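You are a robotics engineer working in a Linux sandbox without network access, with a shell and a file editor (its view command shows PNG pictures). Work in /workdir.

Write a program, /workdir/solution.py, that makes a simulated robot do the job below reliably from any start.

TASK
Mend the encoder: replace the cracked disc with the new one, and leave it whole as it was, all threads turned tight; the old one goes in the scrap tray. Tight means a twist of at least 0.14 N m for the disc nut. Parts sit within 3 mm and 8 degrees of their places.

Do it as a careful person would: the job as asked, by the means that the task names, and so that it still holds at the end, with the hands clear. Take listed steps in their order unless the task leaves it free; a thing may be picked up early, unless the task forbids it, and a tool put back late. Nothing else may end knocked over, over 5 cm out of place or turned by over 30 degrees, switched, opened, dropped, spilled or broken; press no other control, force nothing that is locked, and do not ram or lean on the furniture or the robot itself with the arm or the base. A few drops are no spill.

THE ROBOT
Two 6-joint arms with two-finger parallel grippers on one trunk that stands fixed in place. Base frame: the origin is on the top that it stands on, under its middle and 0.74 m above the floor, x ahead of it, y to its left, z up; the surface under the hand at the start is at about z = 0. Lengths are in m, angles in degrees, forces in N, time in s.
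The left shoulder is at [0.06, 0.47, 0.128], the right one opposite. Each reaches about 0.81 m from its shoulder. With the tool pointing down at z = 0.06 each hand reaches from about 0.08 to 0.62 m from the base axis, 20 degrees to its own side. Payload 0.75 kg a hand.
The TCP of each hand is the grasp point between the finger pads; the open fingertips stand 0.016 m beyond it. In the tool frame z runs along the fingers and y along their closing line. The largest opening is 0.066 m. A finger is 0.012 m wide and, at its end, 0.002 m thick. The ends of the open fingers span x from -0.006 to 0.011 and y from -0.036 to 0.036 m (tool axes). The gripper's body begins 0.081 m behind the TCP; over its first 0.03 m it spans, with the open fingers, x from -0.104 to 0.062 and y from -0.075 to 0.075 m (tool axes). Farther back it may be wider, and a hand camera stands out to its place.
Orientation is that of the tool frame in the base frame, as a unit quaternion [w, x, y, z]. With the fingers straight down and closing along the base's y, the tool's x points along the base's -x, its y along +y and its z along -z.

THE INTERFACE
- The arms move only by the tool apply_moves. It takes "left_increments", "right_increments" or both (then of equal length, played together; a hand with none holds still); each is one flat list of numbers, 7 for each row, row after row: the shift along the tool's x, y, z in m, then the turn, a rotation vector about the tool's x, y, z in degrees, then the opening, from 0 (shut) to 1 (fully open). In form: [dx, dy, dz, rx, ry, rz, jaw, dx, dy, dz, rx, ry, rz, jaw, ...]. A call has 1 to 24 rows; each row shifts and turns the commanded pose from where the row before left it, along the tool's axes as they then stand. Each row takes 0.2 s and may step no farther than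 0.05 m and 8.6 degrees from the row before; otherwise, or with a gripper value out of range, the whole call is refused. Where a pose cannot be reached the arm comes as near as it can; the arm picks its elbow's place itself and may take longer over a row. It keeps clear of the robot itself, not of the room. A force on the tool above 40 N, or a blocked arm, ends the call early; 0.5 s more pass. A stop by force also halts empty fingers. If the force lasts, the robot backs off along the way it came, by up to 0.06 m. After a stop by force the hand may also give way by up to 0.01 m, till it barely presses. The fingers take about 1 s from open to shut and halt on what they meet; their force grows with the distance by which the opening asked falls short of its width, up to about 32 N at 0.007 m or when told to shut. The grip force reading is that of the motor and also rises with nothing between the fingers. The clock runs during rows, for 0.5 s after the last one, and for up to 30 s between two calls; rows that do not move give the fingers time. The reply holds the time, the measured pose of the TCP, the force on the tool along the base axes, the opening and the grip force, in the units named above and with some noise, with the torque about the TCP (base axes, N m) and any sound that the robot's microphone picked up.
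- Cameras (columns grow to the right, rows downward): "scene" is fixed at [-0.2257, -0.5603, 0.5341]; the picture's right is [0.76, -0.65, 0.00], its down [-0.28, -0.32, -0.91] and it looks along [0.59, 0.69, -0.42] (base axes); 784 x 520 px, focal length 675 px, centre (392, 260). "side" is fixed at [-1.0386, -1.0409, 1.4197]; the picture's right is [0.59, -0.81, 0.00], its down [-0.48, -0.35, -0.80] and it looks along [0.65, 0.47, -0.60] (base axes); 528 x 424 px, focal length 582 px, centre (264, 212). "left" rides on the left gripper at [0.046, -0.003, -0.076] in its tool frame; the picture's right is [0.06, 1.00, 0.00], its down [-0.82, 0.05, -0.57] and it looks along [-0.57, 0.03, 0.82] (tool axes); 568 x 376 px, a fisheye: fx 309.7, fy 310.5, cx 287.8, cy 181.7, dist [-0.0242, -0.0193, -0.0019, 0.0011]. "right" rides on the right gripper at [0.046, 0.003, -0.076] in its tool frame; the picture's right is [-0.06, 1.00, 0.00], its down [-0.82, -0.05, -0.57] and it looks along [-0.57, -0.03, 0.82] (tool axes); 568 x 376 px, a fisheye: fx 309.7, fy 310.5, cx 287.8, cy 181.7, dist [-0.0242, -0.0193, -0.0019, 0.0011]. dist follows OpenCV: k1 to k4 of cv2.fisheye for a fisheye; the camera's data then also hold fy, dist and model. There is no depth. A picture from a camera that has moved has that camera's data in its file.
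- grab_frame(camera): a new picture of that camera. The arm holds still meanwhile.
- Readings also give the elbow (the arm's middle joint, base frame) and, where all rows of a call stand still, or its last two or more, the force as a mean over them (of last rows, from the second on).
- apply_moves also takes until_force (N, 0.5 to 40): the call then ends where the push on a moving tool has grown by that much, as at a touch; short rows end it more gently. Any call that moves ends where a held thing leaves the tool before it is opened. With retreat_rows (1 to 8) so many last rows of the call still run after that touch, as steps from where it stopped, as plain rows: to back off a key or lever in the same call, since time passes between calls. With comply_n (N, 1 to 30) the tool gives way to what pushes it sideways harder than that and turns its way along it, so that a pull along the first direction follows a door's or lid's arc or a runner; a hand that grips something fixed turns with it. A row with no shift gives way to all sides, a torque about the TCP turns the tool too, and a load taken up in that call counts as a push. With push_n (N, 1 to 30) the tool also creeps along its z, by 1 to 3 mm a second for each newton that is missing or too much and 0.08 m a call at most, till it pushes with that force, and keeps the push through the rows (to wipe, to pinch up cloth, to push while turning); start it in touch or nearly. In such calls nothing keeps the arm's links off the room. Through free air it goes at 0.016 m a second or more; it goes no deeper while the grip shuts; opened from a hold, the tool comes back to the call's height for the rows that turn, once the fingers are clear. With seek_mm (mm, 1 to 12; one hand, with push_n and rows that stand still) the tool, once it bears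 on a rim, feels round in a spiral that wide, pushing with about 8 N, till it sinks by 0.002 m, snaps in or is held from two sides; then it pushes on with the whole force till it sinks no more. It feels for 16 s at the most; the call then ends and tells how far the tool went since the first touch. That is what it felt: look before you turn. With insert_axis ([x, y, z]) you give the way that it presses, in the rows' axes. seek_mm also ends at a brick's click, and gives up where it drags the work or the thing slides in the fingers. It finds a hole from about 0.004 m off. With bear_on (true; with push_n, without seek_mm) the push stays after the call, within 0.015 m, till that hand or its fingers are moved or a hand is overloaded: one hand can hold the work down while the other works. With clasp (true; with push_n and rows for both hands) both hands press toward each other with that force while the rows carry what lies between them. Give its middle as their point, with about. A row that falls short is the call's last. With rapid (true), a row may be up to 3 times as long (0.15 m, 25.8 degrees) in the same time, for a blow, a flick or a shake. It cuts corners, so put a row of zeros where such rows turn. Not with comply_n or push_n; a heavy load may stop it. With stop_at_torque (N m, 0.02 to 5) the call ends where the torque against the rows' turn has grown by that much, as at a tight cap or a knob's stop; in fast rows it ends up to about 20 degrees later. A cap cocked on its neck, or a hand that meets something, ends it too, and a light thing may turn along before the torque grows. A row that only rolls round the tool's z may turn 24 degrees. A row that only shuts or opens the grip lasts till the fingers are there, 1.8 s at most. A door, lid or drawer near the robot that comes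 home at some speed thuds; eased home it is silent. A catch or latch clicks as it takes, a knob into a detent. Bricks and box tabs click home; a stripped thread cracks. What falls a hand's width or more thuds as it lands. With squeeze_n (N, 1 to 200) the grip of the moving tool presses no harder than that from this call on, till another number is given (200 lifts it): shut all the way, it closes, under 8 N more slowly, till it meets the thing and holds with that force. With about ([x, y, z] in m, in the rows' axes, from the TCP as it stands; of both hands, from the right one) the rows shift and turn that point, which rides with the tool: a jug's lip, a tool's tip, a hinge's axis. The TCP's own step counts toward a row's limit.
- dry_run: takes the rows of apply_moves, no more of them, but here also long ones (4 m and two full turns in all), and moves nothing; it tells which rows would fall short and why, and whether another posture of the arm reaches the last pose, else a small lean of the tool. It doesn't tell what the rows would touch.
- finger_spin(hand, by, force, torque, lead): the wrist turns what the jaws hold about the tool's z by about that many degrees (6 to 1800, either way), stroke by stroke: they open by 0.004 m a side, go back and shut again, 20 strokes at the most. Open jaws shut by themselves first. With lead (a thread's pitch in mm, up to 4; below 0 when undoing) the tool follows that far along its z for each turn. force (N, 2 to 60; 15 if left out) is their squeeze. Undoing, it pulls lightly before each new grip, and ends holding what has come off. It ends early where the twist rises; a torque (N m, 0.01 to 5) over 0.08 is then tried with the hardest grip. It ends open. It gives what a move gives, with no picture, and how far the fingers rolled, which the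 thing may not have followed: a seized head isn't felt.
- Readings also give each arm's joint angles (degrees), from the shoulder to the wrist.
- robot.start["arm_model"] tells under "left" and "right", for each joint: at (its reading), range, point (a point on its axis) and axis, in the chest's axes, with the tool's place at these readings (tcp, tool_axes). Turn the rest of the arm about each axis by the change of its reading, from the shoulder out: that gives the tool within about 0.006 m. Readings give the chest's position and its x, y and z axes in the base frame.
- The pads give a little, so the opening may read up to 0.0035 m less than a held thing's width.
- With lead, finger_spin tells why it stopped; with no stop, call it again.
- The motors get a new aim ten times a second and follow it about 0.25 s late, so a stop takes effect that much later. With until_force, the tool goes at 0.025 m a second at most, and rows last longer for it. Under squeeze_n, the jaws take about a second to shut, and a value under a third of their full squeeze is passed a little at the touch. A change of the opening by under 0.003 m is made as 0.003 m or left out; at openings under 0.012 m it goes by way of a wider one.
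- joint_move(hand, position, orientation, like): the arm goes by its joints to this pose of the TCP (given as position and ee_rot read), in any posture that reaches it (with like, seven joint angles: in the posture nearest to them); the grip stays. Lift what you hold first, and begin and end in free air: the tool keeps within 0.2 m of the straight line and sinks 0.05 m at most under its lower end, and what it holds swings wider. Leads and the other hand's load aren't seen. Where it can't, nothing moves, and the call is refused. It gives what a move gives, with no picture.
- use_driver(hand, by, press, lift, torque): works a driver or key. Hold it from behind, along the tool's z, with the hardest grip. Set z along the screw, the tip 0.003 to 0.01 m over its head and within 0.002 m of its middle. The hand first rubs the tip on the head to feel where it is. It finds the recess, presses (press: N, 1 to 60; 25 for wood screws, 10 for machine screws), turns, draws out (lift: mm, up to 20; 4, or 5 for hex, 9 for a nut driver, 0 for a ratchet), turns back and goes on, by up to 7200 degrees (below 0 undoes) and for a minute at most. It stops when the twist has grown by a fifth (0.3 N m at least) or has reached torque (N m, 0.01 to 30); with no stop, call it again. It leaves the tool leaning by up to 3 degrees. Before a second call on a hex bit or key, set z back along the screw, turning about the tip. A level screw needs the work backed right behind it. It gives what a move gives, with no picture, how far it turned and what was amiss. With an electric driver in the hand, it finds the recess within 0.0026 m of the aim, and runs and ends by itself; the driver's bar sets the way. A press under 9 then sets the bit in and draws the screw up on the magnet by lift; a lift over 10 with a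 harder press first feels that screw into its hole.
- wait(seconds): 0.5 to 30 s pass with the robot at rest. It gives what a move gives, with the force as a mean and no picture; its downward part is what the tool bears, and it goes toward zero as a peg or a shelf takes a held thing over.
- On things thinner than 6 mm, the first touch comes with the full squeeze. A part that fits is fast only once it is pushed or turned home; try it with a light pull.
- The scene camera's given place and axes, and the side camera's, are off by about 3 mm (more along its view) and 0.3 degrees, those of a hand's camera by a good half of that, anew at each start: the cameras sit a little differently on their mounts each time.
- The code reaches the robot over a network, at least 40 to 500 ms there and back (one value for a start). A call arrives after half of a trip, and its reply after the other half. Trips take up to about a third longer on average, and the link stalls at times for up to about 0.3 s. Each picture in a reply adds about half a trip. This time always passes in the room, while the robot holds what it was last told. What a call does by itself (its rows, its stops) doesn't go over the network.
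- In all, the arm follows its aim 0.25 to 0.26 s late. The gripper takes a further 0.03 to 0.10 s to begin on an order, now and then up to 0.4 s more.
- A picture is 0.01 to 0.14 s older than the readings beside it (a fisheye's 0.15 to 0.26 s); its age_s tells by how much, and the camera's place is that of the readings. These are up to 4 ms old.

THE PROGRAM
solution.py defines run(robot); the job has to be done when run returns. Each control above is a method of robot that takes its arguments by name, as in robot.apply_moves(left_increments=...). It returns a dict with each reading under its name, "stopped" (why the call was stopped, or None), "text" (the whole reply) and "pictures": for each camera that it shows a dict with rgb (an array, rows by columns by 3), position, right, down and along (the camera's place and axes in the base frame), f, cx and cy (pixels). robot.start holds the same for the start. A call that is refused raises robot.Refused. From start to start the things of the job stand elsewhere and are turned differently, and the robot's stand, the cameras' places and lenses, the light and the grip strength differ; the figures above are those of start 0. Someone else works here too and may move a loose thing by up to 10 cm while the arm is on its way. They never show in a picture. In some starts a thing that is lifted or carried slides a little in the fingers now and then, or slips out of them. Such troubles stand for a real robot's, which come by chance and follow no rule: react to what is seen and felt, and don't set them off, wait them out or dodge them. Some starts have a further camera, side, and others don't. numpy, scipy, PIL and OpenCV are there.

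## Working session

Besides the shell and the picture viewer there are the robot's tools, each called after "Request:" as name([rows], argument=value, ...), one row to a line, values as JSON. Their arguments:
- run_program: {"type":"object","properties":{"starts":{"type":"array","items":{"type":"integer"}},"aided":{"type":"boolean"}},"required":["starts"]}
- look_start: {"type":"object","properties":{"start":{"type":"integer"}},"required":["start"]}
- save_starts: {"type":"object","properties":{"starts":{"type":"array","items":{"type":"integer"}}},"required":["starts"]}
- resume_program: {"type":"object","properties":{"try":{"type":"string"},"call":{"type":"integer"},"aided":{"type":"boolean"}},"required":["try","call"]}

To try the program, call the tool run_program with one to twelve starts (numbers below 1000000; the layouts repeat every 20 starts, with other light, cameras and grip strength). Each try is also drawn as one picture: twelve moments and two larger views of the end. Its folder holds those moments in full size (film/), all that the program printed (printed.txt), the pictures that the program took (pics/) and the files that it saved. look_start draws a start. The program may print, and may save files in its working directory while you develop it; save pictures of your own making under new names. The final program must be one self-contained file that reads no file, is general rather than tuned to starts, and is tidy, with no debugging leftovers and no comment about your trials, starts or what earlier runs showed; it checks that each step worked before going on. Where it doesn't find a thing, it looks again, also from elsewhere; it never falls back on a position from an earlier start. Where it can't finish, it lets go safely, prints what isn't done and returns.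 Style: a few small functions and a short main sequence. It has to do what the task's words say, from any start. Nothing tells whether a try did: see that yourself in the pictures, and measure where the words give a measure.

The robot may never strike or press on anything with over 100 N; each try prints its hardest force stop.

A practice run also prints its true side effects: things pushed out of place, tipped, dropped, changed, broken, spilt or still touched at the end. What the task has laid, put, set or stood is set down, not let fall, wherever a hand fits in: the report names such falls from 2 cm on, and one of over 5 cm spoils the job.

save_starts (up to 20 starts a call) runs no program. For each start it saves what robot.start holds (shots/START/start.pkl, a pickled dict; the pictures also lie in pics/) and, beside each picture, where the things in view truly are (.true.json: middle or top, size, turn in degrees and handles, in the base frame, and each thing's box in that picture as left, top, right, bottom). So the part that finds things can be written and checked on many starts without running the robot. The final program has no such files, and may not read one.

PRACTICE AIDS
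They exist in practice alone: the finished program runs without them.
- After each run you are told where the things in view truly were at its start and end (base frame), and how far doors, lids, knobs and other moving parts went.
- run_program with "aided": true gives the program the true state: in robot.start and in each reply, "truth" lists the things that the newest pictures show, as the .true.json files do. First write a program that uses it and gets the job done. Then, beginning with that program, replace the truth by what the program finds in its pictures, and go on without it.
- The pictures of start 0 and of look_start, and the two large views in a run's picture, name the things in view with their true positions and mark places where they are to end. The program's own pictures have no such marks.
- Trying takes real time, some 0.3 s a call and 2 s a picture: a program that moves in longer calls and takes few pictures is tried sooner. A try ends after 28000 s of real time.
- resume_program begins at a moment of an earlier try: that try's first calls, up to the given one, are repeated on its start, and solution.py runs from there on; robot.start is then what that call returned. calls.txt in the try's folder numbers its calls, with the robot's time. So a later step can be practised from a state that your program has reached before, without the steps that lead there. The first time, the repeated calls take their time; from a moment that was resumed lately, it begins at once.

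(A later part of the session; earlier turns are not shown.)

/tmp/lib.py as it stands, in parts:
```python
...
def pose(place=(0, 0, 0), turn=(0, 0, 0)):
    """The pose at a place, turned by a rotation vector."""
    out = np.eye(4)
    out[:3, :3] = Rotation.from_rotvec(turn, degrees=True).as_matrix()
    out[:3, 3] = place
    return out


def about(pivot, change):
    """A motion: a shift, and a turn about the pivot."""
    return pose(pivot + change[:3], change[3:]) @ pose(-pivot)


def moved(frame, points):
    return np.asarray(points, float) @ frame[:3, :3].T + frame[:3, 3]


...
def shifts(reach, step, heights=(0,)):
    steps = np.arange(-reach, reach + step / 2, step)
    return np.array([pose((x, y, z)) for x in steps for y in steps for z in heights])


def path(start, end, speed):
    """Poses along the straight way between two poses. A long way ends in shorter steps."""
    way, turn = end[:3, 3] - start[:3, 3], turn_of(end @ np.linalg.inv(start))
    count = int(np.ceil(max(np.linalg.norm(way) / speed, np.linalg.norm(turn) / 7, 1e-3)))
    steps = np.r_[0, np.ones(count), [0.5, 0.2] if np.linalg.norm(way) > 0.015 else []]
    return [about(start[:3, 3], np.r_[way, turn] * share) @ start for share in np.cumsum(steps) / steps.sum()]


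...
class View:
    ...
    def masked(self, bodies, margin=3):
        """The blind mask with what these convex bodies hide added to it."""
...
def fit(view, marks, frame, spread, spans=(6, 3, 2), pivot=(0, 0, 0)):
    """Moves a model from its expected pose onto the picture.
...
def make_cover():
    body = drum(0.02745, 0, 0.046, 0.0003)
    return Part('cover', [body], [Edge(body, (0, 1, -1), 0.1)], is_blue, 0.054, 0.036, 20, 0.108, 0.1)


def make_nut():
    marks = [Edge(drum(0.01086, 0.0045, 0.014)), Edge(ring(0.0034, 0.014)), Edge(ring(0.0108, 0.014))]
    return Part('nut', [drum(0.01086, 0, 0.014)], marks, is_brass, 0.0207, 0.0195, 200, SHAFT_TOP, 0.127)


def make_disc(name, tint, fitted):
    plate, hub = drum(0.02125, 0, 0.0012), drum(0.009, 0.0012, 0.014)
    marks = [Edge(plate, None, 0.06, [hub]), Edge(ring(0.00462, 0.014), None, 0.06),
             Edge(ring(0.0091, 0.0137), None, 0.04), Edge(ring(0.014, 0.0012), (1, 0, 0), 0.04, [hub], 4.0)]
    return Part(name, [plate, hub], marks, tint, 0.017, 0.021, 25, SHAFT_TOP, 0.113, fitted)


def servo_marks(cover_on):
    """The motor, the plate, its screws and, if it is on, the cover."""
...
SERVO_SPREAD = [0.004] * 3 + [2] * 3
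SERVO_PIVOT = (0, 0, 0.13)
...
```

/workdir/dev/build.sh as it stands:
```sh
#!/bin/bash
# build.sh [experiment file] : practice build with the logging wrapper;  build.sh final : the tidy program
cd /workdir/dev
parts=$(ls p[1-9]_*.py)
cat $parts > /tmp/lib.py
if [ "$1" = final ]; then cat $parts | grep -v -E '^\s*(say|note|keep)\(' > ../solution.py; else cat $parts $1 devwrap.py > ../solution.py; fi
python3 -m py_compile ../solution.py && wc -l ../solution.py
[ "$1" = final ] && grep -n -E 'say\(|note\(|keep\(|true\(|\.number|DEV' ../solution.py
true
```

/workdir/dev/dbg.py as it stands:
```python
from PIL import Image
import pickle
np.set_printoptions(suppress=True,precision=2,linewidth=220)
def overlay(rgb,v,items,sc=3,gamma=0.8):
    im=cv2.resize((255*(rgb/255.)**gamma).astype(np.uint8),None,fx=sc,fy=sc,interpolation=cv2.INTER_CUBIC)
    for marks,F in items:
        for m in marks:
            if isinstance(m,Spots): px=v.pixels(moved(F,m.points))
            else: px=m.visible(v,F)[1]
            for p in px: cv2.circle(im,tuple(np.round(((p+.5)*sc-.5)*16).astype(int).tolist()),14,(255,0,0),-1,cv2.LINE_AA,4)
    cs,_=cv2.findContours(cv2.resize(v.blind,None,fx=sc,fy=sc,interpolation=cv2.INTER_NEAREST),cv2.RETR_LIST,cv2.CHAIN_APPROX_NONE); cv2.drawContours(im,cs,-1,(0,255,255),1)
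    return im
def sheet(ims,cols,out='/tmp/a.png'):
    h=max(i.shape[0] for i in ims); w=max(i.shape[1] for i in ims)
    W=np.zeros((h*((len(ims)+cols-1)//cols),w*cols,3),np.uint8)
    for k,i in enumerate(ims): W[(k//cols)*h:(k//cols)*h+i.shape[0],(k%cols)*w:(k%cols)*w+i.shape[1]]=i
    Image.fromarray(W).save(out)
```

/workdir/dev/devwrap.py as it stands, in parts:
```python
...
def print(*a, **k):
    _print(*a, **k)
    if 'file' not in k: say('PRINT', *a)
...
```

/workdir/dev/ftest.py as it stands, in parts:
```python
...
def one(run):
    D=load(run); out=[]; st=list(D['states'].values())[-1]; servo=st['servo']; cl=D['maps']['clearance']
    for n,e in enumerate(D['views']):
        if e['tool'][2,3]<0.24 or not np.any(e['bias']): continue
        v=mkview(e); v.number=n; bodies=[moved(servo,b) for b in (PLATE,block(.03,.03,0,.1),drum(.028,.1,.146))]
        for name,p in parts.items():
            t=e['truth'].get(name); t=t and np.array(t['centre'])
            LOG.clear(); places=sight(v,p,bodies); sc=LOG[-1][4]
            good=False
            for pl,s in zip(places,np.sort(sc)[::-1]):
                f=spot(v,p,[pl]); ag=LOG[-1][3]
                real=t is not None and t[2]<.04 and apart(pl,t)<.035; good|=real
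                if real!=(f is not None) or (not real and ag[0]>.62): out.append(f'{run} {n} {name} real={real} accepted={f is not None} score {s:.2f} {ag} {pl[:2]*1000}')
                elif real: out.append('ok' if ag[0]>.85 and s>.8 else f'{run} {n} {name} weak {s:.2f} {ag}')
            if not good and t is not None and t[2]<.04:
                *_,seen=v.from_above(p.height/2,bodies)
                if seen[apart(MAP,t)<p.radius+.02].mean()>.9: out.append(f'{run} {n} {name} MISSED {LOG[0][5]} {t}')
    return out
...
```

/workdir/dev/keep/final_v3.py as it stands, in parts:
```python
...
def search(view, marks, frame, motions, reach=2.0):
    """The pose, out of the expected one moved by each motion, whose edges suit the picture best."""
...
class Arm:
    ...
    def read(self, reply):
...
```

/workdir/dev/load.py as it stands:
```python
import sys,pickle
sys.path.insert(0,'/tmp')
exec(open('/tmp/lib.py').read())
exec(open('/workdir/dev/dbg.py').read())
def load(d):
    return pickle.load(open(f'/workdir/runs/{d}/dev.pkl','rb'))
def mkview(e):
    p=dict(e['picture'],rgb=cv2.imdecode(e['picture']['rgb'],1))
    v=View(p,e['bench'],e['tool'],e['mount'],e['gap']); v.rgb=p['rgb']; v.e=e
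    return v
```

View /tmp/a.png

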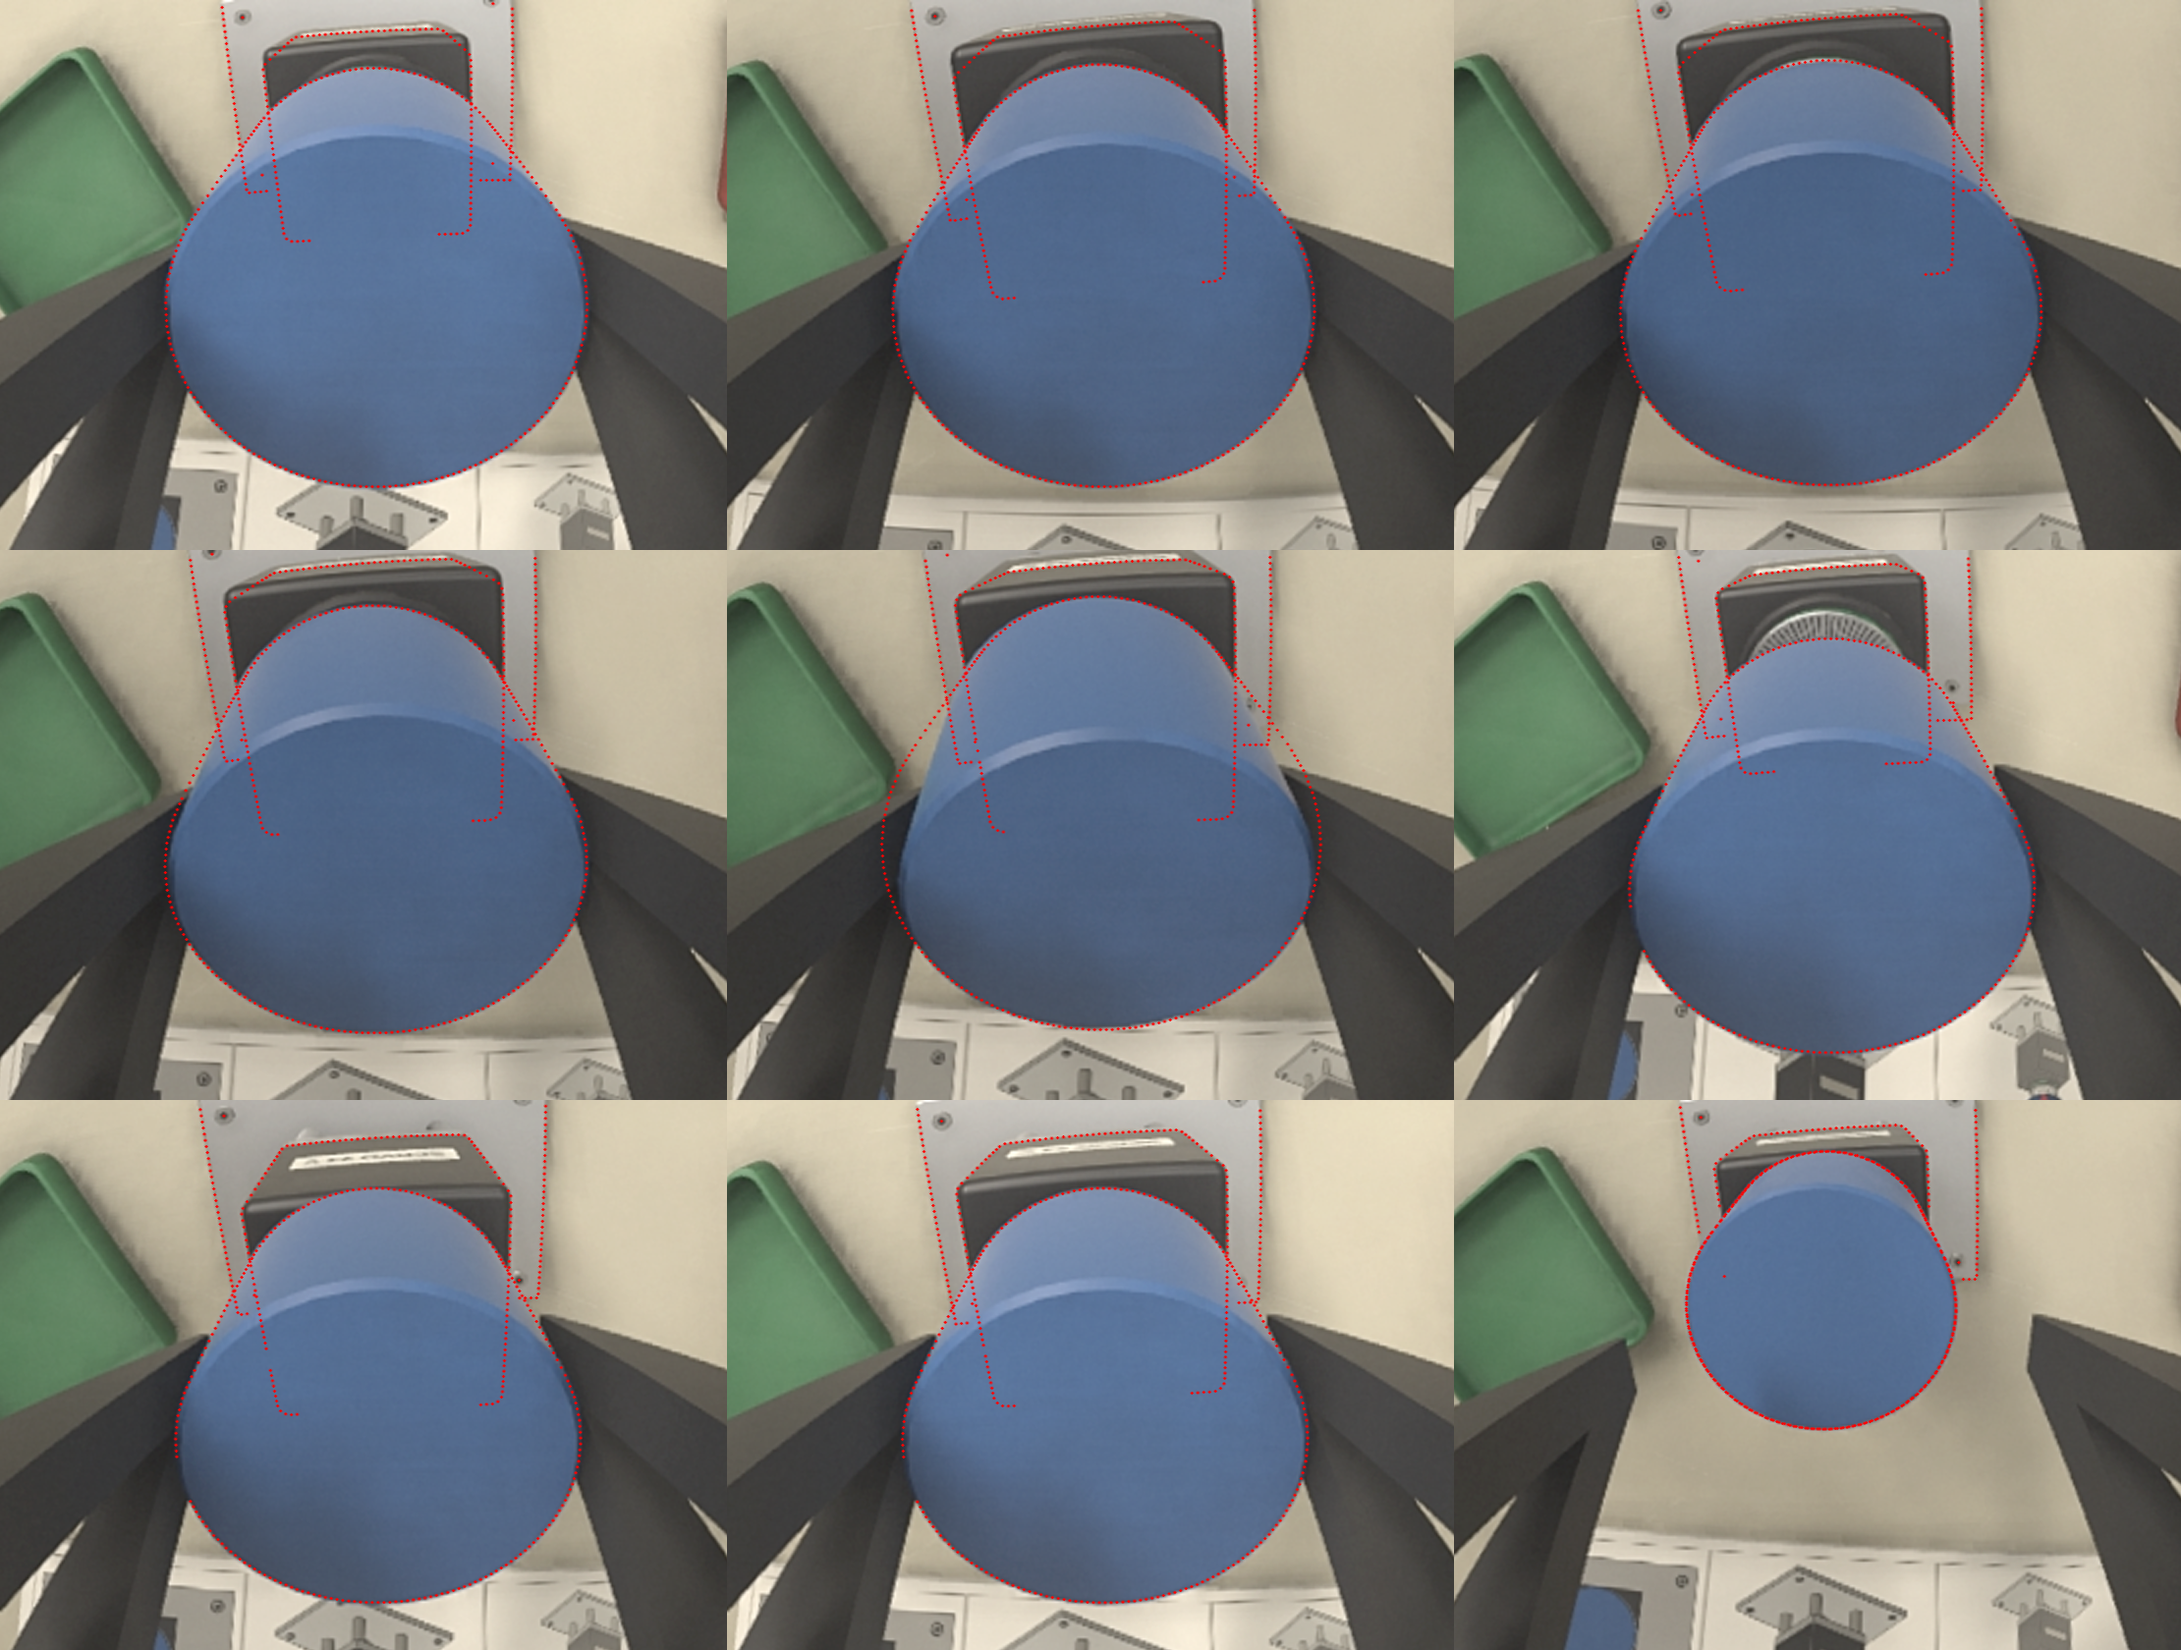

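```bash
cd /workdir; cat > solution.py <<'E'
import numpy as np
from scipy.spatial.transform import Rotation as R
def show(tag, r):
    w,x,y,z=r['right_ee_rot']; M=R.from_quat([x,y,z,w]).as_matrix()
    t=[(t['name'],t['centre'],t['yaw'],t['tilt']) for t in r.get('truth') or [] if 'nut' in t['name'] or 'new disc' in t['name']]
    print(tag,'q6',r['right_joint angles'][6],'twist %.3f'%(np.array(r['right_wrist_torque'])@M[:,2]),'gap',r['right_finger_gap'],r['stopped'],t)
def run(robot):
    show('start',robot.start)
    for k in range(22):
        show(k,robot.apply_moves(right_increments=[0,0,0,0,0,1.5,0]*2))
E
```

```text
(no output)
```

Request:
resume_program(try="038_start1156", call=280, aided=true)

```text
start 1156: the program ran to its end; ended at 512 s after 22 calls; force stops 0; side effects: en nut is still touched; picture: runs/040_start1156/film.png
truly, at the start (base frame, m): new disc middle [0.188, -0.235, 0.011], turned -108.0 degrees; encoder cover middle [0.125, -0.02, 0.123], turned -90.0 degrees; scrap top [0.135, 0.21, 0.004], turned -90.0 degrees; leaflet middle [0.413, -0.12, 0.133], turned -91.0 degrees; spares tray middle [0.188, -0.235, 0.01], turned -108.0 degrees; scrap tray middle [0.135, 0.21, 0.01], turned -90.0 degrees
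truly, at the end (base frame, m): new disc middle [0.125, -0.02, 0.12], turned -106.0 degrees; disc nut middle [0.125, -0.02, 0.134], turned -63.0 degrees; encoder cover middle [0.099, -0.163, 0.023], turned -108.0 degrees; cracked disc middle [0.144, 0.215, 0.011], turned -108.0 degrees; scrap top [0.135, 0.207, 0.004], turned -90.0 degrees; scrap tray middle [0.135, 0.207, 0.01], turned -90.0 degrees; spares tray middle [0.188, -0.237, 0.01], turned -108.0 degrees; leaflet middle [0.413, -0.12, 0.133], turned -91.0 degrees; calculator middle [0.455, 0.45, 0.01], turned -99.0 degrees
start q6 80.0 twist 0.104 gap 0.0204 stopped in row 19 (right hand): the torque grew by the amount asked; the commanded pose is now the measured one [('new disc', [0.125, -0.02, 0.12], -105.0, 0)]
0 q6 81.7 twist -0.093 gap 0.0204 None [('new disc', [0.125, -0.02, 0.12], -105.0, 0)]
1 q6 84.5 twist -0.114 gap 0.0204 None [('new disc', [0.125, -0.02, 0.12], -105.0, 0)]
2 q6 87.3 twist -0.222 gap 0.0204 None [('new disc', [0.125, -0.02, 0.12], -106.0, 0)]
3 q6 90.2 twist -0.183 gap 0.0204 None [('new disc', [0.125, -0.02, 0.12], -106.0, 0)]
4 q6 93.2 twist -0.212 gap 0.0204 None [('new disc', [0.125, -0.02, 0.12], -106.0, 0)]
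5 q6 95.9 twist -0.250 gap 0.0205 None [('new disc', [0.125, -0.02, 0.12], -106.0, 0)]
6 q6 98.9 twist -0.290 gap 0.0205 None [('new disc', [0.125, -0.02, 0.12], -106.0, 0)]
7 q6 101.8 twist -0.302 gap 0.0205 None [('new disc', [0.125, -0.02, 0.12], -106.0, 0)]
8 q6 104.9 twist -0.290 gap 0.0205 None [('new disc', [0.125, -0.02, 0.12], -106.0, 0)]
9 q6 107.9 twist -0.250 gap 0.0207 None [('new disc', [0.125, -0.02, 0.12], -106.0, 0)]
10 q6 111.0 twist -0.228 gap 0.0208 None [('new disc', [0.125, -0.02, 0.12], -106.0, 0)]
11 q6 114.1 twist -0.202 gap 0.0209 None [('new disc', [0.125, -0.02, 0.12], -106.0, 0)]
12 q6 117.5 twist -0.160 gap 0.0208 None [('new disc', [0.125, -0.02, 0.12], -106.0, 0)]
13 q6 120.7 twist -0.112 gap 0.0208 None [('new disc', [0.125, -0.02, 0.12], -106.0, 0)]
14 q6 123.8 twist -0.071 gap 0.0205 None [('new disc', [0.125, -0.02, 0.12], -106.0, 0)]
15 q6 126.7 twist -0.139 gap 0.0205 None [('new disc', [0.125, -0.02, 0.12], -106.0, 0)]
16 q6 129.6 twist -0.088 gap 0.0203 None [('new disc', [0.125, -0.02, 0.12], -106.0, 0)]
17 q6 132.0 twist -0.261 gap 0.0203 None [('new disc', [0.125, -0.02, 0.12], -106.0, 0)]
18 q6 135.1 twist -0.330 gap 0.0204 None [('new disc', [0.125, -0.02, 0.12], -106.0, 0)]
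19 q6 137.8 twist -0.319 gap 0.0205 None [('new disc', [0.125, -0.02, 0.12], -106.0, 0)]
20 q6 141.0 twist -0.298 gap 0.0205 None [('new disc', [0.125, -0.02, 0.12], -106.0, 0)]
21 q6 144.3 twist -0.272 gap 0.0207 None [('new disc', [0.125, -0.02, 0.12], -106.0, 0)]
```

```bash
cd /workdir; dev/build.sh >/dev/null; cp dev/keep/final_v3.py solution.py; grep -h "\] twist" runs/03[3-9]_*/log.txt | sed -E 's/.*\(\[/[/' | awk -F'], ' '{print $2}' | sort | uniq -c | sort -rn | head -20; nproc; ls -d runs/03[3-9]* | wc -l; python3 - <<'E'
import re,glob,numpy as np
rows=[]
for f in sorted(glob.glob('runs/03[5-9]_*/log.txt')):
    L=open(f).read().split('\n')
    for i,l in enumerate(L):
        m=re.search(r'servo (\d+) \[([^\]]*)\]',l)
        if m:
            a=[float(x) for x in m.group(2).split()]
            nxt=re.search(r'measure \d+ (\w+)',L[i+1]) if i+1<len(L) else None
            rows.append((f.split('/')[1],int(m.group(1)),a,nxt and nxt.group(1)))
for kind in (None,'cover','new','nut'):
    a=np.array([r[2][0] for r in rows if r[3]==kind]); print(kind,len(a),np.histogram(a,[0,.6,.75,.8,.85,.9,.95,1.01])[0])
print([r for r in rows if .75<r[2][0]<.9 and r[3]=='cover'])
E
```

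```text
      6 -122.0, 0)
      5 -121.0, 0)
      5 -120.0, 0)
      3 -119.0, 0)
      3 -118.0, 0)
      2 -117.0, 0)
      1 168.0, 0)
      1 -45.0, 0)
      1 -142.0, 0)
      1 -125.0, 0)
      1 -115.0, 0)
2
54
None 212 [  1   2   3   1   5  18 182]
cover 102 [ 0  0  6  3  5  5 83]
new 88 [ 0  0  0  0  0  2 86]
nut 66 [ 0  0  0  1  0  1 64]
[('035_start442', 47, [0.87, 0.98, 1.0, 1.0], 'cover'), ('035_start568', 43, [0.87, 1.0, 1.0], 'cover'), ('035_start568', 47, [0.87, 0.98, 1.0, 1.0], 'cover'), ('035_start610', 38, [0.81, 1.0, 1.0], 'cover'), ('036_start673', 44, [0.89, 0.98, 1.0, 1.0], 'cover'), ('036_start736', 40, [0.76, 1.0, 1.0], 'cover'), ('036_start736', 43, [0.79, 0.9, 0.0, 0.81], 'cover'), ('039_start1156', 41, [0.83, 1.0, 1.0], 'cover'), ('039_start1220', 43, [0.78, 1.0, 1.0], 'cover'), ('039_start1220', 44, [0.77, 0.96, 1.0], 'cover'), ('039_start1220', 45, [0.79, 1.0, 1.0], 'cover'), ('039_start1220', 46, [0.79, 1.0, 0.0], 'cover'), ('039_start1220', 47, [0.81, 0.96, 0.0], 'cover'), ('039_start1220', 51, [0.86, 1.0, 0.0], 'cover')]
```

```bash
cd /workdir; cat > dev/label.py <<'E'
exec(open('/workdir/dev/load.py').read())
def say(*a): pass
def note(*a): pass
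import glob, time, os
from multiprocessing import Pool
PARTS={p.name:p for p in (make_cover(),make_nut(),make_disc('cracked disc',0,0),make_disc('new disc',0,0))}
def cases(run):
    D=load(run); servo=D['states'][max(D['states'])]['servo']
    for n,name,F,tool in D['notes']:
        if name.startswith('servo'):
            e=D['views'][n]; v=mkview(e); v.number=n
            if e['held']: v.blind=v.masked([moved(v.tool@e['in_hand'],b) for b in PARTS[e['held']].bodies],5)
            yield v,servo,name!='servo'
def first(v,servo,on):
    top=servo_marks(on)[-1 if on else 0]
    return [servo,search(v,[top],servo,shifts(0.02,0.002,(-0.008,0,0.008)),3)[0]]
def rough(view,guesses,on):
    marks, angles = servo_marks(on), range(-8, 9, 2)
    tilts = np.array([about(moved(guesses[0], SERVO_PIVOT), np.r_[0, 0, 0, a, b, 0]) for a in angles for b in angles])
    found = sorted((search(view, marks[:2], guess, tilts, 3) for guess in guesses), key=lambda pair: -pair[1])
    frames = [guesses[0]] + [frame for frame, _ in found[:2]]
    fits = [fit(view, marks, frame, SERVO_SPREAD, (8, 5, 3), SERVO_PIVOT) for frame in frames]
    return marks,max(fits, key=lambda pair: sum(pair[1]))[0]
def one(run):
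    out=[]
    for v,servo,on in cases(run):
        marks,r=rough(v,first(v,servo,on),on)
        res={}
        for a in (-4,-3,-2,-1,0,1,2,3,4):
            res[('tilt',a)]=fit(v,marks,r@pose(turn=(0,a,0)),SERVO_SPREAD,(3,2),SERVO_PIVOT)
            res[('shift',a)]=fit(v,marks,r@pose((a*0.002,0,0)),SERVO_SPREAD,(3,2),SERVO_PIVOT)
        out.append((run,v.number,v.e['held'],on,res,servo))
    return out
if __name__=='__main__':
    runs=[os.path.basename(os.path.dirname(f)) for f in sorted(glob.glob('/workdir/runs/03[3-9]_*/dev.pkl'))]
    cv2.setNumThreads(1)
    R=sum(Pool(2).map(one,runs),[]); pickle.dump(R,open('/tmp/label.pkl','wb')); print(len(R))
E
time OMP_NUM_THREADS=1 python3 dev/label.py
python3 - <<'E'
exec(open('/workdir/dev/load.py').read())
R=pickle.load(open('/tmp/label.pkl','rb'))
for run,n,held,on,res,servo in R:
    k=max(res,key=lambda k:sum(res[k][1])); f0,a0=res[('tilt',0)]; f,a=res[k]
    d=(moved(f,SERVO_PIVOT)-moved(f0,SERVO_PIVOT))*1000
    if np.linalg.norm(d[:2])>1 or a[0]<0.9:
        good=[f'{kk[0][0]}{kk[1]}' for kk in res if np.linalg.norm((moved(res[kk][0],SERVO_PIVOT)-moved(f,SERVO_PIVOT))[:2])<0.0006]
        print(run,n,held,on,np.array(a0),np.array(a),d,' '.join(good))
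E
```

```text
461
035_start442 47 None True [0.87 0.98 1.   1.  ] [0.87 0.99 1.   1.  ] [-0.02 -0.    0.01] s-3 t-2 s-2 t-1 s-1 t0 s0 t1 s1
035_start526 29 new disc False [1.   0.97 0.  ] [0.87 0.99 1.  ] [-1.83 -0.02  0.17] t-3
035_start568 43 cover False [0.87 1.   1.  ] [0.89 1.   1.  ] [-0.4   0.01  0.07] t-1 s-1 t0 s0 s1
035_start610 16 None True [0.77 0.93 1.   1.  ] [0.79 0.94 1.   1.  ] [0.   0.   0.01] s-3 t-2 s-2 t-1 s-1 t0 s0 t1 s1
035_start610 38 cover False [0.81 1.   1.  ] [0.81 1.   1.  ] [0. 0. 0.] t-1 s-1 t0 s0 t1 s1
036_start673 44 None True [0.89 0.98 1.   1.  ] [0.89 1.   1.   1.  ] [-0.01 -0.    0.02] s-3 t-2 s-2 t-1 s-1 t0 s0 t1 s1
039_start1156 18 None True [0.87 0.96 1.   0.99] [0.88 0.98 1.   0.99] [ 0.   -0.   -0.02] s-3 t-2 s-2 t-1 s-1 t0 s0 t1 s1
039_start1156 21 None False [0.88 1.   1.  ] [0.88 1.   1.  ] [-0.15 -0.01  0.05] t-2 t-1 s-1 t0 s0 t1 s1
039_start1156 41 cover False [0.83 1.   1.  ] [0.85 1.   1.  ] [ 0.27  0.04 -0.05] t-1 s-1 t0 s0 t1 s1
039_start1220 36 nut False [0.83 1.   1.  ] [0.98 1.   1.  ] [-7.2   0.05 -0.03] t-3 t-2 s-2 s-1
039_start1220 43 cover False [0.78 1.   1.  ] [0.94 1.   1.  ] [-4.95  0.52 -0.66] s-2 s-1
039_start1220 44 cover False [0.77 0.96 1.  ] [0.83 0.96 1.  ] [-1.72 -0.14  0.39] t-1
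039_start1220 45 cover False [0.79 1.   1.  ] [0.81 1.   1.  ] [-0.88 -0.07  0.22] t-1
039_start1220 46 cover False [0.79 1.   0.  ] [0.87 1.   0.  ] [-3.78 -0.08  0.37] t-2 t-1
039_start1220 47 cover False [0.81 0.96 0.  ] [1.   0.98 0.  ] [ 1.51 -0.03 -0.77] s-1
039_start1220 51 cover False [0.86 1.   0.  ] [0.86 1.   0.  ] [0. 0. 0.] t-1 s-1 t0 s0
real	1m20.552s
user	2m35.979s
sys	0m0.381s
```

```bash
cd /workdir; python3 - <<'E'
exec(open('/workdir/dev/load.py').read())
ims=[]
for run,n in [('039_start1220',36),('039_start1220',43),('039_start1220',44),('039_start1220',45),('039_start1220',46),('039_start1220',51),('039_start1220',53),('035_start568',43),('035_start610',38),('039_start1156',41),('039_start1156',21),('036_start736',40)]:
    v=mkview(load(run)['views'][n]); im=cv2.resize(v.rgb[:100,195:385],None,fx=3,fy=3,interpolation=cv2.INTER_CUBIC)
    cv2.putText(im,f'{run} {n}',(5,290),0,0.7,(255,255,0),2); ims.append(im)
sheet(ims,3)
E
```

```text
(no output)
```

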